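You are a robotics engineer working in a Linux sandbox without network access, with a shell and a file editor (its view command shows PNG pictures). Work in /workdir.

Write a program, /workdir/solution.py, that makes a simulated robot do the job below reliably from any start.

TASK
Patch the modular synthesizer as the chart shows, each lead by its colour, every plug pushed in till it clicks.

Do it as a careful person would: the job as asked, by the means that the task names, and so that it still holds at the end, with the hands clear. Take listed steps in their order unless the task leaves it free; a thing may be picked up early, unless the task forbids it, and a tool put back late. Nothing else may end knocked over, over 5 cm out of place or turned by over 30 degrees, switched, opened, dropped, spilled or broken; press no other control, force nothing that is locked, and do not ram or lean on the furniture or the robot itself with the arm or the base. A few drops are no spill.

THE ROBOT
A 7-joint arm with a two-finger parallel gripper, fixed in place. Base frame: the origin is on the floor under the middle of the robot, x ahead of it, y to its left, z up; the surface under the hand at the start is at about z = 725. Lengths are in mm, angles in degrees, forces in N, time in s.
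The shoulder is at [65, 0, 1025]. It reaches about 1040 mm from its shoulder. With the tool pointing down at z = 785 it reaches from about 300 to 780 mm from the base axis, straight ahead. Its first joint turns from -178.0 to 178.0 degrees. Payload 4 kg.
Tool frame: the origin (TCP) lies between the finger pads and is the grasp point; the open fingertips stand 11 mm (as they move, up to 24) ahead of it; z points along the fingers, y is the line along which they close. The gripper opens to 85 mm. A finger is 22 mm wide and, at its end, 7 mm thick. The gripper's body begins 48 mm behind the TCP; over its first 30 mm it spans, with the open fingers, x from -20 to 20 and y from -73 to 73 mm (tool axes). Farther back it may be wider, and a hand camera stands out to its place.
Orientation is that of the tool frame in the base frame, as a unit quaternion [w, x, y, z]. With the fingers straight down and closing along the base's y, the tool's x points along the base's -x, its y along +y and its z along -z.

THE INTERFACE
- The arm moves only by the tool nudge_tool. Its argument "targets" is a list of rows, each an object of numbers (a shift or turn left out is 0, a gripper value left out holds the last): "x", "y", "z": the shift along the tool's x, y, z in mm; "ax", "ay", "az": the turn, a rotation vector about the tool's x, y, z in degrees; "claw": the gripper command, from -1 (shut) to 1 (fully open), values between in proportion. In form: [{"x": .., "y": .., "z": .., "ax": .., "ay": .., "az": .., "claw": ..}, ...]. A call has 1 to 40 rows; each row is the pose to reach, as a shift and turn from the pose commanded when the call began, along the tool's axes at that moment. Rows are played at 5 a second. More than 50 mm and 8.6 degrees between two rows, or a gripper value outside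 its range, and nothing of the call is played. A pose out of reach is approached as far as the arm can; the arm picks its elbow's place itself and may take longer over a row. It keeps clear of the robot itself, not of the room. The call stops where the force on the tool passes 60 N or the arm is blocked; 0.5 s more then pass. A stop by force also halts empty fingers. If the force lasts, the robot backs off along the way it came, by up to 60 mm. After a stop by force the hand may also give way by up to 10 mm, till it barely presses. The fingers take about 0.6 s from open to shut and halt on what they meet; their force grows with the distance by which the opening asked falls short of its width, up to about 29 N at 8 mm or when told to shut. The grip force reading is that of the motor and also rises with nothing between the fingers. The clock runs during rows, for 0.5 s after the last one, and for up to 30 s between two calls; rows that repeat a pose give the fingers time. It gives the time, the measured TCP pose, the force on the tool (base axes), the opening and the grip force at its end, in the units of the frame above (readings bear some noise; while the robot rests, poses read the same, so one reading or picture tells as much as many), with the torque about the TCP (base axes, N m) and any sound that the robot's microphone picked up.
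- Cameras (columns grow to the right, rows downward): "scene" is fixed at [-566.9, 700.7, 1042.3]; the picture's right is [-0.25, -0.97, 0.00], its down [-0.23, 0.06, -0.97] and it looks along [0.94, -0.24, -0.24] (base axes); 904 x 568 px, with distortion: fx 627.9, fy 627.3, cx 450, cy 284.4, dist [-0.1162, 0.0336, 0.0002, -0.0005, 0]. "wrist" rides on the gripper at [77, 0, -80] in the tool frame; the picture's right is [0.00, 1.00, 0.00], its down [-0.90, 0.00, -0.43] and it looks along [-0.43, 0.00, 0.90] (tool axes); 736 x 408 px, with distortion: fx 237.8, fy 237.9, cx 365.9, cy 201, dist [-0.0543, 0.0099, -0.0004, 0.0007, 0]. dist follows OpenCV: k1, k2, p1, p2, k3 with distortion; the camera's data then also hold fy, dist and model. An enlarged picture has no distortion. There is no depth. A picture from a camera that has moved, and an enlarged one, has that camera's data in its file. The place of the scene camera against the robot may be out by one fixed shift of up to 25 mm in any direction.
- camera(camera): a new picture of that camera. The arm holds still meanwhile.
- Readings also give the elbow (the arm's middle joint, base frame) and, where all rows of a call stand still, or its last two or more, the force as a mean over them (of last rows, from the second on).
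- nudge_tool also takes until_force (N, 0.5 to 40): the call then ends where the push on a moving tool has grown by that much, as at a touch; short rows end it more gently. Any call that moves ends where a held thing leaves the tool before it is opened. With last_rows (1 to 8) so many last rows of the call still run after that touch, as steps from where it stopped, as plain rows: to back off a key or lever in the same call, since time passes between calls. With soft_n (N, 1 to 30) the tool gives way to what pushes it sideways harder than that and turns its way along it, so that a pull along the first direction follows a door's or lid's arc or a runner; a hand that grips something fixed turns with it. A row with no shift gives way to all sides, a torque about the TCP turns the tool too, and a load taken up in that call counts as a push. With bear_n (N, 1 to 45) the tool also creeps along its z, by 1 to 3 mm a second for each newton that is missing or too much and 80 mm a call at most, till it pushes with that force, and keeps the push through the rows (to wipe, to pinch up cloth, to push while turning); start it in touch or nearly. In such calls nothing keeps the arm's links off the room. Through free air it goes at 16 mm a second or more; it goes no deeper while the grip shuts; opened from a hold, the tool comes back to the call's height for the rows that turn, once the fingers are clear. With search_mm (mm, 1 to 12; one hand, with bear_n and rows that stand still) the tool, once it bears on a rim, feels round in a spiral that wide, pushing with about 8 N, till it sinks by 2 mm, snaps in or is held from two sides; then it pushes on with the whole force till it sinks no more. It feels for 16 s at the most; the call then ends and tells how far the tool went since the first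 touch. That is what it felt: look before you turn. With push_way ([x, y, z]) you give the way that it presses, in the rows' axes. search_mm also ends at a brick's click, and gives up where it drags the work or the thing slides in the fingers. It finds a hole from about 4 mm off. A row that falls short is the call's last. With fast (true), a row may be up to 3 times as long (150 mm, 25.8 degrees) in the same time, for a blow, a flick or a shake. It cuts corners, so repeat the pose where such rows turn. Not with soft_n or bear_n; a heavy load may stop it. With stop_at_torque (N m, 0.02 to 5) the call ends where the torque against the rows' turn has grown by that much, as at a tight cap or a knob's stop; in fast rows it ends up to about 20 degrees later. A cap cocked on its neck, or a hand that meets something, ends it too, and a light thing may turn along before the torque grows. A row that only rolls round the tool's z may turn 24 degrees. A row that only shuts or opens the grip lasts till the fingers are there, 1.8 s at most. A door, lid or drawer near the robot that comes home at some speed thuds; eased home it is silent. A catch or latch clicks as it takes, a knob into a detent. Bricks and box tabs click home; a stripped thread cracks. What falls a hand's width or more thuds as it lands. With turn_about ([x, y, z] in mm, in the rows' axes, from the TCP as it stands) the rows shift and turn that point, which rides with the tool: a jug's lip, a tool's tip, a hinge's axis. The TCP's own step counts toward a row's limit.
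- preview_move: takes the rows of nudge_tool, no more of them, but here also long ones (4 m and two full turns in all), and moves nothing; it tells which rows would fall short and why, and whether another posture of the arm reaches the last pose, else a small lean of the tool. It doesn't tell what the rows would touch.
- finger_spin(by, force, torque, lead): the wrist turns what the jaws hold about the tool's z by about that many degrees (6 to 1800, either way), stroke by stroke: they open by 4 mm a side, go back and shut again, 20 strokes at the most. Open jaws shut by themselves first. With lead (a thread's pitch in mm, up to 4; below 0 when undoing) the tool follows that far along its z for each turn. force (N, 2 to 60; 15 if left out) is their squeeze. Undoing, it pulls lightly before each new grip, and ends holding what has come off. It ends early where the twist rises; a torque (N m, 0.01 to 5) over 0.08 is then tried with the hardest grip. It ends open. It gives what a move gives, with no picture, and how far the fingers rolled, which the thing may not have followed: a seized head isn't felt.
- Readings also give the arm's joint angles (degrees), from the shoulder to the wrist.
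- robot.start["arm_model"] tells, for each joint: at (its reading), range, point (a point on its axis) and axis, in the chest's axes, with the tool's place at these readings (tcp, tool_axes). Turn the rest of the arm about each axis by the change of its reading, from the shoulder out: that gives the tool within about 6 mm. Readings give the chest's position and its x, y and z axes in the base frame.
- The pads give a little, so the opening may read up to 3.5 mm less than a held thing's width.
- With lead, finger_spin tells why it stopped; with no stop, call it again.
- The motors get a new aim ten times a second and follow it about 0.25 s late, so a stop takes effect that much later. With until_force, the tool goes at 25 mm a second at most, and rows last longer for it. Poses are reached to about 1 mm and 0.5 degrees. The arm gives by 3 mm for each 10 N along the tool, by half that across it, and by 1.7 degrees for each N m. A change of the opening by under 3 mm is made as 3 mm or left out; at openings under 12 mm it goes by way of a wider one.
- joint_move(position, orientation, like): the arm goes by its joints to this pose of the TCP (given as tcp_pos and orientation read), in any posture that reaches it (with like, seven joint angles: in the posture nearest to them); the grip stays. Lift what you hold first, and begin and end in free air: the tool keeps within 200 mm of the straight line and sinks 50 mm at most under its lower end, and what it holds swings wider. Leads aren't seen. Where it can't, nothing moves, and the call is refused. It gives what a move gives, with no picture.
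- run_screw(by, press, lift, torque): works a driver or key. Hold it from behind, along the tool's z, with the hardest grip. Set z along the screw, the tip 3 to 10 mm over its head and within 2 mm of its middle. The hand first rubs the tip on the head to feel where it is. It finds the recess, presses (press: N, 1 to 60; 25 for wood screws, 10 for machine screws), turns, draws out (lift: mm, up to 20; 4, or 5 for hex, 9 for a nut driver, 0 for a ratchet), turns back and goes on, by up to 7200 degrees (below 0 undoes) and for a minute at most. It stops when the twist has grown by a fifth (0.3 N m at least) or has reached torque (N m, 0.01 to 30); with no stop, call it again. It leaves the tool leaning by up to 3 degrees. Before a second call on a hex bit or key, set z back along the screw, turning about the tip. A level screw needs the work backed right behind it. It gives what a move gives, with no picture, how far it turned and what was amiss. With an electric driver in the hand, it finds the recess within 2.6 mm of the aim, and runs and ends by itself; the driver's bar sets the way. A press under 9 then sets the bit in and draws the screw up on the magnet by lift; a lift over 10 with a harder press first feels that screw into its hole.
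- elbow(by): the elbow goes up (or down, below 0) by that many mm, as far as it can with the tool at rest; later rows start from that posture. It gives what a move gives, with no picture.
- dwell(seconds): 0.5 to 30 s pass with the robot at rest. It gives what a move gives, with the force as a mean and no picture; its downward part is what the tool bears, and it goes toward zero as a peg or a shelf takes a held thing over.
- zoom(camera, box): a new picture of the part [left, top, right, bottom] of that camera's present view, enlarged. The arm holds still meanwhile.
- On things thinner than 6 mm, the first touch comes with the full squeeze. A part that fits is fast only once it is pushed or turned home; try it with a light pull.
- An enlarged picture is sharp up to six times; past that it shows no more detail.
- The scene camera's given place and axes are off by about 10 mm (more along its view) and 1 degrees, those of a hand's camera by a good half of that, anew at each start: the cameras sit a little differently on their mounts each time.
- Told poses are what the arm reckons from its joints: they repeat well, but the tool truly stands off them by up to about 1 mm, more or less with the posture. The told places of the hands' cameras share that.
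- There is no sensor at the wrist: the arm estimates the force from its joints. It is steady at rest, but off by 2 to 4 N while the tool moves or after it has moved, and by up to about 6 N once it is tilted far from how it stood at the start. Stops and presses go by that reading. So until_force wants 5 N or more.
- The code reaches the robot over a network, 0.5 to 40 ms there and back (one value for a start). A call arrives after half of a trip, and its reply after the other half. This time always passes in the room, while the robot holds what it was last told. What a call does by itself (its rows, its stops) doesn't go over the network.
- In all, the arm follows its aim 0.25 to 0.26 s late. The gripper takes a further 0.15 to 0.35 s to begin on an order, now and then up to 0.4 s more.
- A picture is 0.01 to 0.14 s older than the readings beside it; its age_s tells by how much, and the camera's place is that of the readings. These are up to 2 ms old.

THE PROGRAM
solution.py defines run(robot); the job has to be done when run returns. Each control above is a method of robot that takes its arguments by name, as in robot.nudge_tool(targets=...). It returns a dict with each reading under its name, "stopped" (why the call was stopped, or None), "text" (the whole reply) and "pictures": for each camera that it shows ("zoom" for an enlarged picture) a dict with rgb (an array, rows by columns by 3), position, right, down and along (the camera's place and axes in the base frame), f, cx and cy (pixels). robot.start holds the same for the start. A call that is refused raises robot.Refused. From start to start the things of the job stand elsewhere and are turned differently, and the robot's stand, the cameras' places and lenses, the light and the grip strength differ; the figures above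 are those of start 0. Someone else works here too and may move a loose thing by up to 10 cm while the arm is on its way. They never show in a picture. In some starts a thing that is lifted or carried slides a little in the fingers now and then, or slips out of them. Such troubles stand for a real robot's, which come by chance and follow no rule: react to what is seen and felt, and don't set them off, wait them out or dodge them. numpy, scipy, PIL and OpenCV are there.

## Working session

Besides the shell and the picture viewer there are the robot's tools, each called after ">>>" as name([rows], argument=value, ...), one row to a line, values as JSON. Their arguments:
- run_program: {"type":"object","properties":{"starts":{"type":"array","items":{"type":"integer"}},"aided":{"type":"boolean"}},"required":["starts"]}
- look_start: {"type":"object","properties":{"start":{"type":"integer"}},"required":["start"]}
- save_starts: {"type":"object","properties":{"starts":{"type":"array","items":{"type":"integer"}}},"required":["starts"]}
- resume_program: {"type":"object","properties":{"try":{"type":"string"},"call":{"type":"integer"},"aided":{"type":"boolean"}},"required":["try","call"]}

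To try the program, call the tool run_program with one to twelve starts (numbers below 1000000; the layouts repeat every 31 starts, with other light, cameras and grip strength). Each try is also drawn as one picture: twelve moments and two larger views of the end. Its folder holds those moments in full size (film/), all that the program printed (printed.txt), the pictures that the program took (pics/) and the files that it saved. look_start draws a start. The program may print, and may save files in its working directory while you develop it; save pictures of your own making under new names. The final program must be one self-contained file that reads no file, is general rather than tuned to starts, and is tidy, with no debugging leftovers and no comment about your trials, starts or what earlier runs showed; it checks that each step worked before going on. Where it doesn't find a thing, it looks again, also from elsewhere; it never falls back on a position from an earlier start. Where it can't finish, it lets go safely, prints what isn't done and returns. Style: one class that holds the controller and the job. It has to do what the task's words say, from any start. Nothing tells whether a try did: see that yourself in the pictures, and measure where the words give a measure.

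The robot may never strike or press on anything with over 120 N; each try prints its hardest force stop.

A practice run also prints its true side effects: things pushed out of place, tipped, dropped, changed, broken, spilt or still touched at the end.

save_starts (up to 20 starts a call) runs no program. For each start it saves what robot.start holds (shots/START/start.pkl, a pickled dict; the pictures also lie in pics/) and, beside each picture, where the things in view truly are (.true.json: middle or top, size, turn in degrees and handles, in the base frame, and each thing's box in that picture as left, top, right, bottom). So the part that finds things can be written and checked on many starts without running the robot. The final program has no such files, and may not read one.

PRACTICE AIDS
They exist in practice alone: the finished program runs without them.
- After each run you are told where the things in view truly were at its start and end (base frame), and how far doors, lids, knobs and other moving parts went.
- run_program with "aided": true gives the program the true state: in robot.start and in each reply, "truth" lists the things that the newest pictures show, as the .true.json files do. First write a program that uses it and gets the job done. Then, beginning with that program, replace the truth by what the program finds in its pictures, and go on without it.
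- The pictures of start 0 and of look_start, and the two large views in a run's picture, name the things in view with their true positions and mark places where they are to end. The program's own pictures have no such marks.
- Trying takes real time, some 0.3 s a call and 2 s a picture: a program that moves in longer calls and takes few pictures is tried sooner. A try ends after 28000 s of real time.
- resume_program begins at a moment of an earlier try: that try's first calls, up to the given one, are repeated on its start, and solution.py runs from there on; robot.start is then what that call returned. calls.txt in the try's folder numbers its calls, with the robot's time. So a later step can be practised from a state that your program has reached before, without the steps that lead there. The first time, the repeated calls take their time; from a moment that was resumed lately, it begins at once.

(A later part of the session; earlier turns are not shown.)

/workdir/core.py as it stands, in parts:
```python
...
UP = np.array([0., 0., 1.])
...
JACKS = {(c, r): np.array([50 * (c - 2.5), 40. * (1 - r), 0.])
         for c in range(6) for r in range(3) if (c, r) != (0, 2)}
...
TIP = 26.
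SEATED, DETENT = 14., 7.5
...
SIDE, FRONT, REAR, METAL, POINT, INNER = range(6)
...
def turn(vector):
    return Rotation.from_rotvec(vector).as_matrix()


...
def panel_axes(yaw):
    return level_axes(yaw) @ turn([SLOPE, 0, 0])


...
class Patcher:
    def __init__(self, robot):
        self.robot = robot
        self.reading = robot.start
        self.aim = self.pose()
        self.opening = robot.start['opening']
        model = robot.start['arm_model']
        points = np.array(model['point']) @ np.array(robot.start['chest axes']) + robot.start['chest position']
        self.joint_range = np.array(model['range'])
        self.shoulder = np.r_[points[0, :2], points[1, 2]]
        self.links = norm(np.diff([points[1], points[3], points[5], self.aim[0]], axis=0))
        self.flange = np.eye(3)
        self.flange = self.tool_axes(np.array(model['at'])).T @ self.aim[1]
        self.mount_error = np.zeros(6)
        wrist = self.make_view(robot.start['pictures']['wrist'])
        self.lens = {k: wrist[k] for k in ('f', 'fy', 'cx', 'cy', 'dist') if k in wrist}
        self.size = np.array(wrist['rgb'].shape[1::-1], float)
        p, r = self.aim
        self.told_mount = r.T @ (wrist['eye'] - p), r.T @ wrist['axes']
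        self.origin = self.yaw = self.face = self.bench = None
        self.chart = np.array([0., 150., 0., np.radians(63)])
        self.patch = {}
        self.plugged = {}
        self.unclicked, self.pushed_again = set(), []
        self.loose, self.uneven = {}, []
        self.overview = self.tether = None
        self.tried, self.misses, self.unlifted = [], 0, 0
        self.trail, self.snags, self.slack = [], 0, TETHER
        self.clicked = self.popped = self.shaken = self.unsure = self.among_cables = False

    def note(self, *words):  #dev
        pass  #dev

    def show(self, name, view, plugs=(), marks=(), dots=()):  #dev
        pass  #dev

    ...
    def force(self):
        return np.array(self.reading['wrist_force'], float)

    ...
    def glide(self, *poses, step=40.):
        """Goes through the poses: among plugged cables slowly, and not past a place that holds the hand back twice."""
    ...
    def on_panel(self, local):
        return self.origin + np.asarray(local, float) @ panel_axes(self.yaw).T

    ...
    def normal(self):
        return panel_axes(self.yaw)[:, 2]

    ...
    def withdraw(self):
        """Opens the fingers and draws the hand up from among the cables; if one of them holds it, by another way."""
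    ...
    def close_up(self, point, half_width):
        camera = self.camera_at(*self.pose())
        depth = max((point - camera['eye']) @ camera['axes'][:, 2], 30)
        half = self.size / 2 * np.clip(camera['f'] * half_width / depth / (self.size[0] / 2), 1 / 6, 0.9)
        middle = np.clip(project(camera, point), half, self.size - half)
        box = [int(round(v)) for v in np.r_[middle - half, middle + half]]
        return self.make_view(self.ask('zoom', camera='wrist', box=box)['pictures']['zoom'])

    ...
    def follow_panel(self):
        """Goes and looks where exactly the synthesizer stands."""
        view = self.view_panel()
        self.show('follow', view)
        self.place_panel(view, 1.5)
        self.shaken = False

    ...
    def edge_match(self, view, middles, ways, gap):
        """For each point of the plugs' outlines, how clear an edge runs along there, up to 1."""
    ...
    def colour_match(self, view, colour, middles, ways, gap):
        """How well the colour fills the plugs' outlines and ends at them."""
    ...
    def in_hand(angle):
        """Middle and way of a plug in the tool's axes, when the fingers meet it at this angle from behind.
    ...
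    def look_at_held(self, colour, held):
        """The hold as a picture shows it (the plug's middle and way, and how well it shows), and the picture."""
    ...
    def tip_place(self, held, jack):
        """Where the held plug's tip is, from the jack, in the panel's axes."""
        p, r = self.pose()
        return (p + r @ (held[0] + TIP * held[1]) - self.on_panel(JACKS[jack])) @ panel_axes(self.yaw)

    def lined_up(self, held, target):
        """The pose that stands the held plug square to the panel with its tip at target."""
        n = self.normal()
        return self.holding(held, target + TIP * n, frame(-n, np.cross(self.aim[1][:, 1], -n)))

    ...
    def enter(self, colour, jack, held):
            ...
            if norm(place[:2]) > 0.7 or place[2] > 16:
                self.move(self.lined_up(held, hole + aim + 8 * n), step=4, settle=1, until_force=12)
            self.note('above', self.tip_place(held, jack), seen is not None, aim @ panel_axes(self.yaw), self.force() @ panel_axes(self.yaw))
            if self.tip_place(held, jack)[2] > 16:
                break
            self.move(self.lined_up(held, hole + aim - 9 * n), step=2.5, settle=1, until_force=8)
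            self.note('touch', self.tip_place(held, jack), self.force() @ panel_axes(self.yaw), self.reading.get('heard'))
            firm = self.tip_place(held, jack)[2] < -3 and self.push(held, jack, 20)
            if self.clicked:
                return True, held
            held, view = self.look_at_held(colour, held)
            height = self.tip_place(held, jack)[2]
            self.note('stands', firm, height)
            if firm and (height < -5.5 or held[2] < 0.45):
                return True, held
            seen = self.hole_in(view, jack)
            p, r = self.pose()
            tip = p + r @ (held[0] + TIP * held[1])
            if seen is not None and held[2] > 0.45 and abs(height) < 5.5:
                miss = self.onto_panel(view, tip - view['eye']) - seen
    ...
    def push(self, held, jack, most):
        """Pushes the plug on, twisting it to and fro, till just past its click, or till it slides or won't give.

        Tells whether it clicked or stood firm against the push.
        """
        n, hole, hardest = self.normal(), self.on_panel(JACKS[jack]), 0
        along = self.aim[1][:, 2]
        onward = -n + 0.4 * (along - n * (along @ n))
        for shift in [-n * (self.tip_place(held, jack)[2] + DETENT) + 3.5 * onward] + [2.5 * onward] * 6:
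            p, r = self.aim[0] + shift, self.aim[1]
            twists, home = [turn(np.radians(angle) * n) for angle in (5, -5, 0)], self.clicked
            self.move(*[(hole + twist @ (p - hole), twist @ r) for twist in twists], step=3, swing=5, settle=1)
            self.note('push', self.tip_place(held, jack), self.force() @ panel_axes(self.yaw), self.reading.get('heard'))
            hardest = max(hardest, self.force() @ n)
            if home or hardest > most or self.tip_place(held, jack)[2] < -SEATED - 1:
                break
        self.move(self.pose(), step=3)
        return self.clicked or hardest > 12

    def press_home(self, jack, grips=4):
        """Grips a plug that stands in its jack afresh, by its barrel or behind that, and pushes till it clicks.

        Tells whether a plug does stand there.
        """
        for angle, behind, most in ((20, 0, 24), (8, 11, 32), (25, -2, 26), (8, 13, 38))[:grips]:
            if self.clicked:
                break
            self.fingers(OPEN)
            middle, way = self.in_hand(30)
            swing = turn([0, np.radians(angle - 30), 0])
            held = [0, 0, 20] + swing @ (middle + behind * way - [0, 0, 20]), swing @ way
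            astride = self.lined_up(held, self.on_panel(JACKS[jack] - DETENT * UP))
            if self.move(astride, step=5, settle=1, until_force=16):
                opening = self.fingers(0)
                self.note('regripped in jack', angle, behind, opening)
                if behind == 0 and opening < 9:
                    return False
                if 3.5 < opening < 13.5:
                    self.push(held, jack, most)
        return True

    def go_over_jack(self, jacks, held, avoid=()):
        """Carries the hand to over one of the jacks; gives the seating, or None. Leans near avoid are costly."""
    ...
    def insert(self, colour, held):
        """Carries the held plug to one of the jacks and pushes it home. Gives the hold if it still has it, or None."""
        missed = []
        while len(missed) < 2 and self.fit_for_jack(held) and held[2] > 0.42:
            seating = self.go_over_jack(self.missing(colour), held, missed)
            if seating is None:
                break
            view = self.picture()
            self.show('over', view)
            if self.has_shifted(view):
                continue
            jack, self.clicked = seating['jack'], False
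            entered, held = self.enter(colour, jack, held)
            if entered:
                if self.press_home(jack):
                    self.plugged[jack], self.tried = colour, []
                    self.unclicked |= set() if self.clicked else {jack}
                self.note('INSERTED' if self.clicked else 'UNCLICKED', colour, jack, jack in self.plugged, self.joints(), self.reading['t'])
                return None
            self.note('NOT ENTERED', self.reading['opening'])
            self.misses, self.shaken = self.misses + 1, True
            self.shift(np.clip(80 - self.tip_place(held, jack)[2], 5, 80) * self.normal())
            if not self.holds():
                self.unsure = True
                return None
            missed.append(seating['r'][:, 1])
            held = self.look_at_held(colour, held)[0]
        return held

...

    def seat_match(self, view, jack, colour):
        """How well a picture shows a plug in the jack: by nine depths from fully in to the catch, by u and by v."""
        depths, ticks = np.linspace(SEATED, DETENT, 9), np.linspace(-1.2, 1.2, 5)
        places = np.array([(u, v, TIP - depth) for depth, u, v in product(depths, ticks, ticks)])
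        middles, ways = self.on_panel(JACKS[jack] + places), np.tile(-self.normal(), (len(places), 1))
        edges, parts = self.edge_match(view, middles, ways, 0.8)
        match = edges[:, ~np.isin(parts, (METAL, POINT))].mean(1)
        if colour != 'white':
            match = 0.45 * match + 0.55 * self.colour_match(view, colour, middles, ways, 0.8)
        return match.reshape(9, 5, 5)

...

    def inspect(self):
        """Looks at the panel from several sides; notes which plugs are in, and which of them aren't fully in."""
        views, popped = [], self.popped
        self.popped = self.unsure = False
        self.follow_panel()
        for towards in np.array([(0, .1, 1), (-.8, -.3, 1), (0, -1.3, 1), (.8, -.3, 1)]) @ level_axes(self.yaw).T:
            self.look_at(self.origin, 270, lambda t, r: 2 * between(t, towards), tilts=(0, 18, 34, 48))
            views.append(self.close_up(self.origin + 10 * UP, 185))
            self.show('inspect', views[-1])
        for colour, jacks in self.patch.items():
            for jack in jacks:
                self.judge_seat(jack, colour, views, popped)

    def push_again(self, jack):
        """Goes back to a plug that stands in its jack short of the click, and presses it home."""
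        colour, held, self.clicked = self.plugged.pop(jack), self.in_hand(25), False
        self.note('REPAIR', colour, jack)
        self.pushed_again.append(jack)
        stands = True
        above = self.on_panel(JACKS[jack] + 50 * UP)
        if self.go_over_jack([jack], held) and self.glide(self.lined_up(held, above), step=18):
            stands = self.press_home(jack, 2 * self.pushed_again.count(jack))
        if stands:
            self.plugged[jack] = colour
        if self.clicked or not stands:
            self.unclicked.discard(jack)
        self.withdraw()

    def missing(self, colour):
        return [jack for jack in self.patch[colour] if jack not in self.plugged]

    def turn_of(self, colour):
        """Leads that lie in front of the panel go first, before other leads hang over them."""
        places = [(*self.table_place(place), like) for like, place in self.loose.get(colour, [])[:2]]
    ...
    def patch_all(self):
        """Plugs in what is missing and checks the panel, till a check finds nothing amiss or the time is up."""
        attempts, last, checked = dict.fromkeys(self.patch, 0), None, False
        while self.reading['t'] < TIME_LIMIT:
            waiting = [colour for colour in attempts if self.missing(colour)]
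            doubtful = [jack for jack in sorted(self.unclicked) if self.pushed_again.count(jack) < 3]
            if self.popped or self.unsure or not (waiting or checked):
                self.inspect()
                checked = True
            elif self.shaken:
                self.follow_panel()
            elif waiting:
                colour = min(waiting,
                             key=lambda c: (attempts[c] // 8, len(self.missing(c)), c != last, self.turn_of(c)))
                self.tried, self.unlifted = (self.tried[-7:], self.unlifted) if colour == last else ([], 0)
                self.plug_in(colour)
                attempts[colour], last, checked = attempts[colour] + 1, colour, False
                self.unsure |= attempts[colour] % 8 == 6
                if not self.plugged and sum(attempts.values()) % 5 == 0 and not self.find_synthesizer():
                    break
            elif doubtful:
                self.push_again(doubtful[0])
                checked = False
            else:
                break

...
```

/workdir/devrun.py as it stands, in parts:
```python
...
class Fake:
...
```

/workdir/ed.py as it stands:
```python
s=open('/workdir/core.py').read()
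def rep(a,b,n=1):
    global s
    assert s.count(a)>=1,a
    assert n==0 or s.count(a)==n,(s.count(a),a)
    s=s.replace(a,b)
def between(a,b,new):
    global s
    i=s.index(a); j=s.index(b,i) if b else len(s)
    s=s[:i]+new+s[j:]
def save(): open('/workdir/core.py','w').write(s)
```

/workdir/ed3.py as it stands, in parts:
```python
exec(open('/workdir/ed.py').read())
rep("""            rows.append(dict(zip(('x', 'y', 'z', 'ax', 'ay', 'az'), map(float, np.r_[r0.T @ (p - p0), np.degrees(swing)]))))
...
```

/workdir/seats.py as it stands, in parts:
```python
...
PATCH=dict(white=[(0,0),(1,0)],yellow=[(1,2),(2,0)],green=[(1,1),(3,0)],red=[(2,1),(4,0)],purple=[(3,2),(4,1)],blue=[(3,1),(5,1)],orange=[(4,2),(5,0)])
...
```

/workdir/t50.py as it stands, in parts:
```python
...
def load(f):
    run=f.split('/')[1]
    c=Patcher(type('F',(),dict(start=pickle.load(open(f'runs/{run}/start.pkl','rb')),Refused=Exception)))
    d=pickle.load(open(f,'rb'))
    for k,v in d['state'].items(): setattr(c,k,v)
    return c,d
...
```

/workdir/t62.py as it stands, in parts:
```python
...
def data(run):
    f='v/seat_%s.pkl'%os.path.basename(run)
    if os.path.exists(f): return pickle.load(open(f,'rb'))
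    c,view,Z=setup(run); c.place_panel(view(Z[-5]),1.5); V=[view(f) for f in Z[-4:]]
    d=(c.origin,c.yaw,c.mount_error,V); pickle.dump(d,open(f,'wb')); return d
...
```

```bash
cd /workdir; cat > ed4.py <<'EOF'
exec(open('/workdir/ed.py').read())
rep("self.unclicked, self.pushed_again = set(), []","self.unclicked, self.proud, self.pushed_again = set(), set(), []")
rep("        self.clicked = self.popped = self.shaken = self.unsure = self.among_cables = False\n",
    "        self.clicked = self.home = self.popped = self.shaken = self.unsure = self.among_cables = False\n")
rep("""            if self.clicked:
                return True, held
            held, view = self.look_at_held(colour, held)
            height""","""            if self.clicked:
                return True, held
            held, view = self.look_at_held(colour, held)
            height""")
rep('''till just past its click, or till it slides or won't give.''','''till it is firm after its click, or slides, or won't give.''')
rep("""            twists, home = [turn(np.radians(angle) * n) for angle in (5, -5, 0)], self.clicked
""","""            twists, clicked = [turn(np.radians(angle) * n) for angle in (5, -5, 0)], self.clicked
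""")
rep("""            hardest = max(hardest, self.force() @ n)
            if home or hardest > most or self.tip_place(held, jack)[2] < -SEATED - 1:
                break
""","""            hardest, depth = max(hardest, self.force() @ n), -self.tip_place(held, jack)[2]
            self.home = clicked and self.force() @ n > 10 and depth < SEATED + 1.5
            if self.home or hardest > most or depth > SEATED + 1:
                break
""")
rep('''        """Grips a plug that stands in its jack afresh, by its barrel or behind that, and pushes till it clicks.
''','''        """Grips a plug that stands in its jack afresh, by its barrel or behind that, and pushes till it is home.
''')
rep("""[:grips]:
            if self.clicked:
                break
""","""[:grips]:
            if self.home:
                break
""")
rep("""                if behind == 0 and opening < 9:
                    return False
""","""                if behind == 0 and opening < 9 and not self.clicked:
                    return False
""")
rep("jack, self.clicked = seating['jack'], False","jack, self.clicked, self.home = seating['jack'], False, False")
rep("""            if entered:
                if self.press_home(jack):
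""","""            if entered:
                self.probe('entered', jack)  #dev
                if self.press_home(jack, 1 if self.clicked else 4):
""")
rep("""                self.note('INSERTED' if""","""                self.probe('pressed', jack)  #dev
                self.note('INSERTED' if""")
rep("""    def show(self, name, view""","""    def probe(self, name, jack):  #dev
        pass  #dev

    def show(self, name, view""")
between("    def seat_match(self","    def inspect(self):",'''    def seat_match(self, view, jack, colour, places):
        """How well a picture shows a plug in the jack, at each of these places from where it is when fully in."""
        middles = self.on_panel(JACKS[jack] + (TIP - SEATED) * UP + places)
        ways = np.tile(-self.normal(), (len(places), 1))
        edges, parts = self.edge_match(view, middles, ways, 0.7)
        match = edges[:, ~np.isin(parts, (METAL, POINT))].mean(1)
        if colour == 'white':
            return match
        return 0.45 * match + 0.55 * self.colour_match(view, colour, middles, ways, 0.7)

    def aligned(self, view):
        """The view with its eye shifted so that it fits the plugs on the panel, if there are enough to go by."""
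        if len(self.plugged) < 4:
            return view
        ticks = np.arange(-2, 2.1, 0.25)
        shifts = np.array(list(product(ticks, ticks, [0])))
        match = sum(self.seat_match(view, jack, colour, shifts) for jack, colour in self.plugged.items())
        return dict(view, eye=view['eye'] - panel_axes(self.yaw) @ shifts[match.argmax()])

    def judge_seat(self, jack, colour, views, popped):
        """Notes whether the pictures show a plug in the jack, whether it is past its catch, and whether fully in."""
        heights, ticks = np.linspace(0, SEATED - DETENT, 27), (-0.5, 0, 0.5)
        places = np.array(list(product(heights, ticks, ticks)))
        match = np.array([self.seat_match(view, jack, colour, places).reshape(len(heights), -1) for view in views])
        by_height = np.maximum(match, 0).mean(0).max(1)
        shows = np.sort(match[:, ::13].max(2), 0)[-2:].mean(0).max()
        suspect = popped or jack in self.unclicked
        short = by_height[heights > 3].max() > by_height[heights <= 3].max() + (0 if suspect else 0.025)
        self.note('seat', jack, colour, shows, heights[by_height.argmax()], by_height.max() - by_height[0], short, jack in self.plugged)
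        if shows > 0.38:
            self.plugged[jack] = colour
        elif shows < (0.19 if suspect else 0.12):
            self.plugged.pop(jack, None)
        if jack in self.plugged and short and shows > 0.19:
            self.unclicked.add(jack)
        elif jack not in self.plugged or jack in self.pushed_again:
            self.unclicked.discard(jack)
        if jack in self.plugged and heights[by_height.argmax()] > 1.1 and by_height.max() > by_height[0] + 0.015:
            self.proud.add(jack)

''')
rep("""        self.popped = self.unsure = False
        self.follow_panel()""","""        self.popped, self.unsure, self.proud = False, False, set()
        self.follow_panel()""")
rep("""            views.append(self.close_up(self.origin + 10 * UP, 185))
            self.show('inspect', views[-1])
""","""            views.append(self.aligned(self.close_up(self.origin + 10 * UP, 185)))
            self.show('inspect', views[-1])
""")
between("    def push_again(self","    def missing(self",'''    def push_again(self, jack):
        """Goes back to a plug that isn't fully in its jack, and presses it home."""
        colour, held, stands = self.plugged.pop(jack), self.in_hand(25), True
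        self.clicked, self.home = jack not in self.unclicked, False
        self.note('REPAIR', colour, jack, self.clicked, self.reading['t'])
        self.pushed_again.append(jack)
        self.proud.discard(jack)
        above = self.on_panel(JACKS[jack] + 50 * UP)
        if self.go_over_jack([jack], held) and self.glide(self.lined_up(held, above), step=18):
            self.probe('before repair', jack)  #dev
            stands = self.press_home(jack, 1 if self.clicked else 2 * self.pushed_again.count(jack))
            self.probe('repaired', jack)  #dev
        if stands:
            self.plugged[jack] = colour
        if self.clicked or not stands:
            self.unclicked.discard(jack)
        self.withdraw()
        self.show('scene', None)

''')
rep("""            doubtful = [jack for jack in sorted(self.unclicked) if self.pushed_again.count(jack) < 3]
""","""            doubtful = [jack for jack in sorted(self.unclicked | self.proud)
                        if self.pushed_again.count(jack) < (3 if jack in self.unclicked else 2)]
""")
save()
EOF
python ed4.py; python build.py; cat > t63.py <<'EOF'
from t62 import *
import t50
def judge(c,views,tag):
    R=[]; c.note=lambda *w: R.append(w); c.proud=set(); views=[c.aligned(v) for v in views]
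    for col,js in c.patch.items():
        for j in js: c.judge_seat(j,col,views,False)
    pres=[w[3] for w in R if w[7]]; ab=[w[3] for w in R if not w[7]]
    print(tag,len(pres),'present',np.round(sorted(pres)[:2],2),'absent',np.round(sorted(ab)[-2:],2),[(w[1],w[2][0],round(w[4],1),round(w[5],3))+(('SHORT',) if w[6] else ()) for w in R if w[7] and w[4]>.7],sorted(c.proud),flush=True)
if sys.argv[1]=='new':
  for run in sorted(glob.glob('runs/026*')):
    c=Patcher(Fake(0)); c.origin,c.yaw,c.mount_error,V=data(run); c.patch=PATCH; c.plugged={j:col for col,js in PATCH.items() for j in js}
    judge(c,V,run[5:])
else:
  for run in sorted(glob.glob('runs/02[2-4]*')):
    fs=sorted(glob.glob(run+'/d/*inspect.pkl'))
    for i in range(0,len(fs)-3,4):
        L=[t50.load(f) for f in fs[i:i+4]]; judge(L[-1][0],[d['view'] for _,d in L],run[5:]+' '+fs[i][-16:-12])
EOF
(python t63.py new > s1.txt 2>&1 & python t63.py old > s2.txt 2>&1; wait); cat s1.txt s2.txt | sed 's/np.float64//g'
```

```text
UNDEFINED in swings {'product'}
UNDEFINED in aligned {'product'}
UNDEFINED in judge_seat {'product'}
UNDEFINED in run {'error'}
undefined attrs set() unused set()
lines 2216 long 0
026_start69 14 present [0.4  0.42] absent [] [] []
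026_start70 14 present [0.47 0.51] absent [] [] []
026_start71 14 present [0.47 0.49] absent [] [((3, 2), 'p', (0.8), (0.037))] []
026_start72 14 present [0.31 0.34] absent [] [] []
026_start73 14 present [0.53 0.53] absent [] [] []
026_start74 14 present [0.34 0.41] absent [] [] []
026_start75 14 present [0.38 0.38] absent [] [] []
026_start76 14 present [0.49 0.53] absent [] [] []
026_start77 14 present [0.44 0.46] absent [] [] []
026_start78 14 present [0.49 0.51] absent [] [] []
026_start79 14 present [0.47 0.48] absent [] [] []
026_start80 14 present [0.41 0.46] absent [] [] []
022_start45 1082 14 present [0.44 0.46] absent [] [] []
022_start47 1192 14 present [0.43 0.45] absent [] [] []
022_start48 0969 14 present [0.4  0.42] absent [] [] []
022_start49 1099 14 present [0.4  0.46] absent [] [] []
022_start53 0895 14 present [0.47 0.52] absent [] [] []
022_start54 1585 14 present [0.45 0.46] absent [] [] []
022_start55 1189 14 present [0.38 0.52] absent [] [] []
024_start57 1300 14 present [0.45 0.48] absent [] [] []
024_start58 1053 14 present [0.51 0.52] absent [] [] []
024_start59 0898 14 present [0.56 0.57] absent [] [] []
024_start60 0455 0 present [] absent [0.11 0.11] [] []
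024_start60 1111 0 present [] absent [0.1  0.11] [] []
024_start60 1868 0 present [] absent [0.13 0.16] [] []
024_start60 2612 0 present [] absent [0.12 0.23] [] []
024_start61 1347 14 present [0.48 0.51] absent [] [] []
024_start62 0918 14 present [0.48 0.51] absent [] [] []
024_start63 1009 14 present [0.16 0.46] absent [] [] []
024_start63 1088 14 present [0.44 0.48] absent [] [] []
024_start64 1016 14 present [0.45 0.47] absent [] [] []
024_start65 1170 14 present [0.39 0.46] absent [] [] []
024_start66 1014 14 present [0.55 0.57] absent [] [] []
024_start67 0982 14 present [0.36 0.48] absent [] [((4, 0), 'r', (0.8), (0.028))] []
024_start67 1057 14 present [0.48 0.49] absent [] [] []
024_start68 0903 14 present [0.46 0.46] absent [] [] []
```

```bash
cd /workdir; python - <<'EOF'
exec(open('/workdir/ed.py').read())
rep("places = np.array(list(product(heights, ticks, ticks)))","places = np.array([(u, v, height) for height, u, v in product(heights, ticks, ticks)])")
save()
EOF
(python t63.py new > s1.txt 2>&1 & python t63.py old > s2.txt 2>&1; wait); cat s1.txt s2.txt | sed 's/np.float64//g'
```

```text
026_start69 14 present [0.41 0.42] absent [] [] []
026_start70 14 present [0.47 0.52] absent [] [((3, 1), 'b', (1.2), (0.048))] [(3, 1)]
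026_start71 14 present [0.47 0.49] absent [] [] []
026_start72 14 present [0.33 0.39] absent [] [((1, 0), 'w', (2.5), (0.136)), ((4, 2), 'o', (1.8), (0.087))] [(1, 0), (4, 2)]
026_start73 14 present [0.51 0.53] absent [] [] []
026_start74 14 present [0.34 0.4 ] absent [] [] []
026_start75 14 present [0.38 0.39] absent [] [((3, 2), 'p', (1.0), (0.017))] []
026_start76 14 present [0.52 0.53] absent [] [((4, 2), 'o', (1.5), (0.064))] [(4, 2)]
026_start77 14 present [0.44 0.46] absent [] [] []
026_start78 14 present [0.48 0.51] absent [] [((3, 2), 'p', (0.8), (0.016))] []
026_start79 14 present [0.47 0.47] absent [] [((3, 2), 'p', (0.8), (0.02))] []
026_start80 14 present [0.41 0.45] absent [] [] []
022_start45 1082 14 present [0.44 0.46] absent [] [((4, 2), 'o', (0.8), (0.019))] []
022_start47 1192 14 present [0.42 0.45] absent [] [] []
022_start48 0969 14 present [0.4  0.42] absent [] [((1, 1), 'g', (1.0), (0.028)), ((5, 1), 'b', (0.8), (0.004))] []
022_start49 1099 14 present [0.39 0.46] absent [] [] []
022_start53 0895 14 present [0.47 0.51] absent [] [((3, 2), 'p', (1.2), (0.041)), ((4, 2), 'o', (1.2), (0.05))] [(3, 2), (4, 2)]
022_start54 1585 14 present [0.45 0.49] absent [] [((0, 0), 'w', (1.2), (0.046)), ((1, 0), 'w', (1.2), (0.057)), ((4, 1), 'p', (0.8), (0.011))] [(0, 0), (1, 0)]
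022_start55 1189 14 present [0.38 0.52] absent [] [((1, 1), 'g', (1.0), (0.025)), ((5, 0), 'o', (0.8), (0.002))] []
024_start57 1300 14 present [0.46 0.48] absent [] [] []
024_start58 1053 14 present [0.51 0.51] absent [] [] []
024_start59 0898 14 present [0.54 0.58] absent [] [((2, 0), 'y', (1.8), (0.086))] [(2, 0)]
024_start60 0455 0 present [] absent [0.11 0.15] [] []
024_start60 1111 0 present [] absent [0.11 0.11] [] []
024_start60 1868 0 present [] absent [0.13 0.14] [] []
024_start60 2612 0 present [] absent [0.12 0.24] [] []
024_start61 1347 14 present [0.48 0.51] absent [] [] []
024_start62 0918 14 present [0.47 0.5 ] absent [] [((3, 1), 'b', (0.8), (0.025)), ((3, 2), 'p', (1.0), (0.025)), ((4, 2), 'o', (1.0), (0.025))] []
024_start63 1009 14 present [0.16 0.45] absent [] [((5, 1), 'b', (1.0), (0.026))] []
024_start63 1088 14 present [0.44 0.46] absent [] [((5, 1), 'b', (0.8), (0.025)), ((5, 0), 'o', (0.8), (0.012))] []
024_start64 1016 14 present [0.46 0.47] absent [] [((0, 0), 'w', (0.8), (0.004)), ((3, 1), 'b', (1.0), (0.005))] []
024_start65 1170 14 present [0.38 0.46] absent [] [((0, 0), 'w', (1.2), (0.053))] [(0, 0)]
024_start66 1014 14 present [0.55 0.57] absent [] [] []
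024_start67 0982 14 present [0.46 0.49] absent [] [((1, 1), 'g', (1.5), (0.069)), ((4, 0), 'r', (6.5), (0.18), 'SHORT')] [(1, 1), (4, 0)]
024_start67 1057 14 present [0.48 0.49] absent [] [((1, 1), 'g', (1.5), (0.085))] [(1, 1)]
024_start68 0903 14 present [0.46 0.46] absent [] [((3, 2), 'p', (1.8), (0.03)), ((4, 2), 'o', (0.8), (0.009))] [(3, 2)]
```

```bash
cd /workdir; ls; cmp solution.py final_v10.py && echo same; wc -l core.py core_v10.py final_v10.py devrun.py; diff core_v10.py core.py
```

```text
__pycache__
at.py
ba0.py
build.py
core.py
core_old.py
core_v1.py
core_v10.py
core_v2.py
core_v3.py
core_v4.py
core_v5.py
core_v6.py
core_v7.py
core_v8.py
core_v9.py
dev.py
devrun.py
e1.py
e2.py
e5.py
e6.py
ed.py
ed1.py
ed2.py
ed3.py
ed4.py
empty.pkl
endviews.py
ev.py
exp.py
f0.py
final.py
final_v10.py
lg.sh
links.pkl
m.jpg
m.png
mont.py
pic.sh
pics
previews.pkl
resume.json
runs
s1.txt
s2.txt
seats.py
shots
skel.npy
solution.py
start0
stub.py
sum.sh
t.py
t10.py
t11.py
t12.py
t13.py
t14.py
t15.py
t2.py
t20.py
t21.py
t22.py
t23.py
t24.py
t25.py
t26.py
t27.py
t3.py
t30.py
t31.py
t32.py
t4.py
t40.py
t41.py
t42.py
t43.py
t44.py
t45.py
t46.py
t5.py
t50.py
t51.py
t52.py
t53.py
t54.py
t55.py
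t56.py
t57.py
t58.py
t59.py
t6.py
t60.py
t61.py
t62.py
t63.py
t7.py
t8.py
t9.py
te.py
tf.py
th.py
th2.py
th3.py
tr.py
tw.py
v
same
  2297 core.py
  2274 core_v10.py
  2201 final_v10.py
    82 devrun.py
  6854 total
217c217
<         self.unclicked, self.pushed_again = set(), []
---
>         self.unclicked, self.proud, self.pushed_again = set(), set(), []
222c222
<         self.clicked = self.popped = self.shaken = self.unsure = self.among_cables = False
---
>         self.clicked = self.home = self.popped = self.shaken = self.unsure = self.among_cables = False
226a227,229
>     def probe(self, name, jack):  #dev
>         pass  #dev
> 
2021c2024
<         """Pushes the plug on, twisting it to and fro, till just past its click, or till it slides or won't give.
---
>         """Pushes the plug on, twisting it to and fro, till it is firm after its click, or slides, or won't give.
2030c2033
<             twists, home = [turn(np.radians(angle) * n) for angle in (5, -5, 0)], self.clicked
---
>             twists, clicked = [turn(np.radians(angle) * n) for angle in (5, -5, 0)], self.clicked
2033,2034c2036,2038
<             hardest = max(hardest, self.force() @ n)
<             if home or hardest > most or self.tip_place(held, jack)[2] < -SEATED - 1:
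---
>             hardest, depth = max(hardest, self.force() @ n), -self.tip_place(held, jack)[2]
>             self.home = clicked and self.force() @ n > 10 and depth < SEATED + 1.5
>             if self.home or hardest > most or depth > SEATED + 1:
2040c2044
<         """Grips a plug that stands in its jack afresh, by its barrel or behind that, and pushes till it clicks.
---
>         """Grips a plug that stands in its jack afresh, by its barrel or behind that, and pushes till it is home.
2045c2049
<             if self.clicked:
---
>             if self.home:
2055c2059
<                 if behind == 0 and opening < 9:
---
>                 if behind == 0 and opening < 9 and not self.clicked:
2088c2092
<             jack, self.clicked = seating['jack'], False
---
>             jack, self.clicked, self.home = seating['jack'], False, False
2091c2095,2096
<                 if self.press_home(jack):
---
>                 self.probe('entered', jack)  #dev
>                 if self.press_home(jack, 1 if self.clicked else 4):
2093a2099
>                 self.probe('pressed', jack)  #dev
2147,2152c2153,2157
<     def seat_match(self, view, jack, colour):
<         """How well a picture shows a plug in the jack: by nine depths from fully in to the catch, by u and by v."""
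<         depths, ticks = np.linspace(SEATED, DETENT, 9), np.linspace(-1.2, 1.2, 5)
<         places = np.array([(u, v, TIP - depth) for depth, u, v in product(depths, ticks, ticks)])
<         middles, ways = self.on_panel(JACKS[jack] + places), np.tile(-self.normal(), (len(places), 1))
<         edges, parts = self.edge_match(view, middles, ways, 0.8)
---
>     def seat_match(self, view, jack, colour, places):
>         """How well a picture shows a plug in the jack, at each of these places from where it is when fully in."""
>         middles = self.on_panel(JACKS[jack] + (TIP - SEATED) * UP + places)
>         ways = np.tile(-self.normal(), (len(places), 1))
>         edges, parts = self.edge_match(view, middles, ways, 0.7)
2154,2156c2159,2170
<         if colour != 'white':
<             match = 0.45 * match + 0.55 * self.colour_match(view, colour, middles, ways, 0.8)
<         return match.reshape(9, 5, 5)
---
>         if colour == 'white':
>             return match
>         return 0.45 * match + 0.55 * self.colour_match(view, colour, middles, ways, 0.7)
> 
>     def aligned(self, view):
>         """The view with its eye shifted so that it fits the plugs on the panel, if there are enough to go by."""
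>         if len(self.plugged) < 4:
>             return view
>         ticks = np.arange(-2, 2.1, 0.25)
>         shifts = np.array(list(product(ticks, ticks, [0])))
>         match = sum(self.seat_match(view, jack, colour, shifts) for jack, colour in self.plugged.items())
>         return dict(view, eye=view['eye'] - panel_axes(self.yaw) @ shifts[match.argmax()])
2159,2162c2173,2178
<         """Notes whether the pictures show a plug in the jack, and whether it is fully in."""
<         match = np.array([self.seat_match(view, jack, colour) for view in views])
<         by_depth = np.maximum(match, 0).mean(0).max((1, 2))
<         shows = np.sort(match[:, ::2, 1:4, 1:4].max((2, 3)), 0)[-2:].mean(0)[[0, 2, 4]].max()
---
>         """Notes whether the pictures show a plug in the jack, whether it is past its catch, and whether fully in."""
>         heights, ticks = np.linspace(0, SEATED - DETENT, 27), (-0.5, 0, 0.5)
>         places = np.array([(u, v, height) for height, u, v in product(heights, ticks, ticks)])
>         match = np.array([self.seat_match(view, jack, colour, places).reshape(len(heights), -1) for view in views])
>         by_height = np.maximum(match, 0).mean(0).max(1)
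>         shows = np.sort(match[:, ::13].max(2), 0)[-2:].mean(0).max()
2164,2165c2180,2181
<         proud = by_depth[3:].max() > by_depth[:3].max() + (0 if suspect else 0.025)
<         self.note('seat', jack, colour, shows, by_depth, proud, jack in self.plugged)
---
>         short = by_height[heights > 3].max() > by_height[heights <= 3].max() + (0 if suspect else 0.025)
>         self.note('seat', jack, colour, shows, heights[by_height.argmax()], by_height.max() - by_height[0], short, jack in self.plugged)
2170c2186
<         if jack in self.plugged and proud and shows > 0.19:
---
>         if jack in self.plugged and short and shows > 0.19:
2173a2190,2191
>         if jack in self.plugged and heights[by_height.argmax()] > 1.1 and by_height.max() > by_height[0] + 0.015:
>             self.proud.add(jack)
2178c2196
<         self.popped = self.unsure = False
---
>         self.popped, self.unsure, self.proud = False, False, set()
2182c2200
<             views.append(self.close_up(self.origin + 10 * UP, 185))
---
>             views.append(self.aligned(self.close_up(self.origin + 10 * UP, 185)))
2189,2191c2207,2210
<         """Goes back to a plug that stands in its jack short of the click, and presses it home."""
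<         colour, held, self.clicked = self.plugged.pop(jack), self.in_hand(25), False
<         self.note('REPAIR', colour, jack)
---
>         """Goes back to a plug that isn't fully in its jack, and presses it home."""
>         colour, held, stands = self.plugged.pop(jack), self.in_hand(25), True
>         self.clicked, self.home = jack not in self.unclicked, False
>         self.note('REPAIR', colour, jack, self.clicked, self.reading['t'])
2193c2212
<         stands = True
---
>         self.proud.discard(jack)
2196c2215,2217
<             stands = self.press_home(jack, 2 * self.pushed_again.count(jack))
---
>             self.probe('before repair', jack)  #dev
>             stands = self.press_home(jack, 1 if self.clicked else 2 * self.pushed_again.count(jack))
>             self.probe('repaired', jack)  #dev
2201a2223
>         self.show('scene', None)
2216c2238,2239
<             doubtful = [jack for jack in sorted(self.unclicked) if self.pushed_again.count(jack) < 3]
---
>             doubtful = [jack for jack in sorted(self.unclicked | self.proud)
>                         if self.pushed_again.count(jack) < (3 if jack in self.unclicked else 2)]
```

```bash
cd /workdir; cat devrun.py; cat stub.py; cat build.py; cat sum.sh; cat ed.py
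```

```text
import sys, os, time, pickle, traceback
import numpy as np, cv2
import core
from core import *
core.TIME_LIMIT=3200.
def fmt(x):
    if isinstance(x,(float,np.floating)): return '%.2f'%x
    if isinstance(x,np.ndarray):
        if x.ndim==0: return fmt(float(x))
        if x.ndim>1: return '['+' '.join(fmt(a) for a in x)+']'
        m=np.abs(x).max(initial=0); f='%.0f' if len(x)==7 else '%.2f' if m<=1.5 else '%.1f'
        return '['+' '.join(f%a for a in x)+']'
    if isinstance(x,(list,tuple)): return '('+' '.join(fmt(a) for a in x)+')'
    return str(x)
def overlay(c,view,plugs=(),marks=(),dots=()):
    im=view['rgb'][:,:,::-1].copy()
    for m in dots: cv2.circle(im,tuple(int(round(a)) for a in project(view,m)),2,(255,0,255),-1)
    for m,mid,way in plugs:
        pts,_,_=c.outline(mid[None],way[None],view['eye'])
        for x,y in project(view,pts[0]): cv2.circle(im,(int(x*8),int(y*8)),8,(255,0,255),-1,cv2.LINE_AA,3)
        x,y=project(view,mid); cv2.putText(im,'%.2f'%m,(int(x)+40,int(y)),0,.6,(255,255,0),2)
    for m in marks:
        x,y=project(view,m); cv2.circle(im,(int(x),int(y)),14,(255,0,255),1)
    return im
class Counter:
    def __init__(s,r): s.r=r; s.n=0; s.start=r.start; s.Refused=r.Refused; s.trace=open('trace.pkl','wb')
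    def __getattr__(s,k):
        f=getattr(s.r,k)
        def g(**kw):
            s.n+=1; out=f(**kw)
            if k in('nudge_tool','elbow','joint_move','preview_move'):
                pickle.dump((s.n,k,kw,{a:b for a,b in out.items() if a!='pictures'}),s.trace); s.trace.flush()
            return out
        return g
STATE=('origin','yaw','mount_error','chart','patch','plugged','loose','opening','aim','tried','unclicked','tether','face','slack','among_cables','pushed_again','trail','snags','bench','unlifted','uneven')
class Dev(Patcher):
    def __init__(s,robot):
        s.log=open('log.txt','w'); s.k=0; os.makedirs('d',exist_ok=True); s.t0=time.time()
        super().__init__(Counter(robot))
    def state(s): return {k:getattr(s,k) for k in STATE if hasattr(s,k)}
    def note(s,*w):
        print('%d'%s.robot.n,*[fmt(x) for x in w],file=s.log,flush=True)
        if w[0]=='=====': pickle.dump(s.state(),open('d/state%d.pkl'%s.robot.n,'wb'))
    def show(s,name,view,plugs=(),marks=(),dots=()):
        if view is None:
            sc=s.make_view(s.first['pictures']['scene'] if hasattr(s,'first') else s.robot.start['pictures']['scene'],False)
            x,y=project(sc,s.on_table([0,-40,80])); h=sc['f']*330/norm(s.origin-sc['eye'])
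            box=[int(max(0,x-h)),int(max(0,y-h*.6)),int(min(904,x+h)),int(min(568,y+h*.6))]
            view=s.make_view(s.ask('zoom',camera='scene',box=box)['pictures']['zoom'],False)
        n='d/%04d_%s'%(s.robot.n,name)
        cv2.imwrite(n+'.jpg',overlay(s,view,plugs,marks,dots))
        pickle.dump(dict(view={k:v for k,v in view.items() if k in('rgb','f','fy','cx','cy','dist','told','eye','axes','pose','opening')},plugs=list(plugs),pose=s.pose(),state=s.state()),open(n+'.pkl','wb'))
def run(robot):
    job=None
    if robot.start['t']>0:
        import json,exp
        job=json.load(open('/workdir/resume.json')); now=robot.start
        robot.start=first=pickle.load(open('/workdir/shots/%d/start.pkl'%(job['start']%31),'rb')) if 'first' not in job else pickle.load(open(job['first'],'rb'))
    else: pickle.dump(robot.start,open('start.pkl','wb'))
    c=Dev(robot)
    if job:
        d=pickle.load(open(job['state'],'rb'))
        for k,v in d.get('state',d).items(): setattr(c,k,v)
        c.first=first; c.reading=now; c.robot.n=job['call']
        if job.get('stopped'): c.aim=c.pose()
        if 'tcp_pos' not in now or job.get('dwell'): c.reading=robot.dwell(seconds=0.5)
    if not job and os.path.exists('/workdir/mode.txt'):
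        import exp; job=dict(f=open('/workdir/mode.txt').read().strip())
    try: getattr(exp,job['f'])(c,*job.get('args',[])) if job else c.run()
    except Exception:
        traceback.print_exc(file=c.log); print(traceback.format_exc()[-600:])
    print('t %.0f real %.0f cpu %.0f calls %d'%(c.reading['t'],time.time()-c.t0,time.process_time(),c.robot.n)); c.log.close()
class Fake:
    Refused=Exception
    def __init__(s,n=0): s.start=pickle.load(open('/workdir/shots/%d/start.pkl'%n,'rb'))
def offline(f=None,n=0,verbose=True):
    c=Patcher(Fake(n))
    if verbose: c.note=lambda *w: print(*[fmt(x) for x in w])
    if f is None: return c
    d=pickle.load(open(f,'rb'))
    for k,v in d.get('state',d).items(): setattr(c,k,v)
    return c,d
import sys
sys.path.insert(0,'/workdir')
from devrun import run
import re,ast,sys
out=[]
for l in open('/workdir/core.py').read().split('\n'):
    t=l.strip()
    if t.endswith('#dev') or t.startswith(('self.note(','self.show(')) or re.match(r'(if|for) .*: self\.note\(',t): continue
    out.append(l.replace(' as refusal:',':'))
s=re.sub(r'\n\n\n+    (def|#)',r'\n\n    \1','\n'.join(out))
assert 'self.note' not in s and 'self.show' not in s
tree=ast.parse(s)
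for f in ast.walk(tree):
    if isinstance(f,ast.FunctionDef):
        st={n.id for n in ast.walk(f) if isinstance(n,ast.Name) and isinstance(n.ctx,ast.Store)}|{a.arg for a in f.args.args}
        ld={n.id for n in ast.walk(f) if isinstance(n,ast.Name) and isinstance(n.ctx,ast.Load)}
        if st-ld-{'_','self'}: print('unused in',f.name,st-ld-{'_','self'})
import builtins
top={n.id for x in tree.body if isinstance(x,ast.Assign) for n in ast.walk(x) if isinstance(n,ast.Name)}|{x.name for x in tree.body if hasattr(x,'name')}|{'np','cv2','least_squares','Rotation'}|set(dir(builtins))
cls=[x for x in tree.body if isinstance(x,ast.ClassDef)][0]
for f in cls.body+[x for x in tree.body if isinstance(x,ast.FunctionDef)]:
    st={n.id for n in ast.walk(f) if isinstance(n,ast.Name) and isinstance(n.ctx,ast.Store)}|{a.arg for n in ast.walk(f) if isinstance(n,ast.arguments) for a in n.args+n.kwonlyargs+[n.vararg,n.kwarg] if a}|{n.name for n in ast.walk(f) if isinstance(n,ast.FunctionDef)}
    ld={n.id for n in ast.walk(f) if isinstance(n,ast.Name) and isinstance(n.ctx,ast.Load)}
    if ld-st-top: print('UNDEFINED in',f.name,ld-st-top)
attrs=[n for n in ast.walk(cls) if isinstance(n,ast.Attribute) and isinstance(n.value,ast.Name) and n.value.id=='self']
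meth={f.name:f for f in cls.body if isinstance(f,ast.FunctionDef)}
defd={n.attr for n in attrs if isinstance(n.ctx,ast.Store)}|set(meth); used={n.attr for n in attrs if isinstance(n.ctx,ast.Load)}
print('undefined attrs',used-defd,'unused',defd-used-{'__init__','run'})
for n in ast.walk(cls):
    if isinstance(n,ast.Call) and isinstance(n.func,ast.Attribute) and isinstance(n.func.value,ast.Name) and n.func.value.id=='self' and n.func.attr in meth:
        a=meth[n.func.attr].args; names=[x.arg for x in a.args if x.arg!='self']
        if any(isinstance(x,ast.Starred) for x in n.args): continue
        given=len(n.args)+sum(k.arg in names for k in n.keywords)
        if given<len(names)-len(a.defaults) or (len(n.args)>len(names) and not a.vararg) or (not a.kwarg and any(k.arg not in names+[x.arg for x in a.kwonlyargs] for k in n.keywords)): print('BAD CALL',n.lineno,n.func.attr)
print('lines',s.count('\n'),'long',sum(len(l)>120 for l in s.split('\n')))
open(sys.argv[1] if len(sys.argv)>1 else '/workdir/final.py','w').write(s)
#!/bin/bash
# one line per attempt
python - "$@" <<'P'
import sys,re
for run in sys.argv[1:]:
    out=[];print('##',run)
    for l in open(f'/workdir/runs/{run}/log.txt'):
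        w=l.split()
        if len(w)<2: continue
        k=w[1]
        if k=='=====': out.append(f"{w[0]} {w[2][:3]}{'2' if l.count('(')==2 else '1'} t{float(w[-1]):.0f}:"); continue
        if not out: continue
        t={'in':lambda:'s%d'%len(re.findall('True|False',l)),'confirm':lambda:'c','plan':lambda:'P'+w[3],'moved':lambda:'mv','shut':lambda:'sh%.0f'%float(w[2]),'CABLE':lambda:'CAB','pinched':lambda:'pin%.0f'%float(w[2]),'HELD':lambda:'SNAG' if w[3]=='True' else 'h','FOLLOW':lambda:'F(%s)'%' '.join(w[2:]).replace(' 0.00]',']').replace(' 0.0]',']'),'NO':lambda:'NOWAY','no':lambda:'noon','seat':lambda:'I',
           'REGRIP':lambda:'RG'+('-' if w[2] in('None','False') else ''),'skimmed':lambda:'sk'+w[2],'carry':lambda:'>'+w[2][1]+w[3][0],'touch':lambda:'t','push':lambda:'p','regripped':lambda:'R','INSERTED':lambda:'OK','UNCLICKED':lambda:'UNCLICKED','NOT':lambda:'NOENT','UNWIND':lambda:'UNW',
           'HEARD':lambda:'' if 'snap' in l else '!'+'_'.join(w[2:5]),'move':lambda:'' if 'as much as' in l else 'STOP','SOUGHT':lambda:'seek'+('-' if w[2] in('None','False') else ''),'HAUL':lambda:'HAUL','preview':lambda:'x','rehearsal':lambda:'y','REPAIR':lambda:'REPAIR','SPOILT':lambda:'SPOILT-'+w[2]+w[3],'SHIFTED':lambda:'SHIFTED','laid':lambda:'' if w[2]=='True' else 'laid-'}.get(k)
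        if t and t(): out[-1]+=' '+t()
    for o in out: print(re.sub(r'( \S+)(?:\1(?= |$))+',lambda m:m.group(1)+'*%d'%(len(m.group(0))//len(m.group(1))),o)[:260])
P
s=open('/workdir/core.py').read()
def rep(a,b,n=1):
    global s
    assert s.count(a)>=1,a
    assert n==0 or s.count(a)==n,(s.count(a),a)
    s=s.replace(a,b)
def between(a,b,new):
    global s
    i=s.index(a); j=s.index(b,i) if b else len(s)
    s=s[:i]+new+s[j:]
def save(): open('/workdir/core.py','w').write(s)
```

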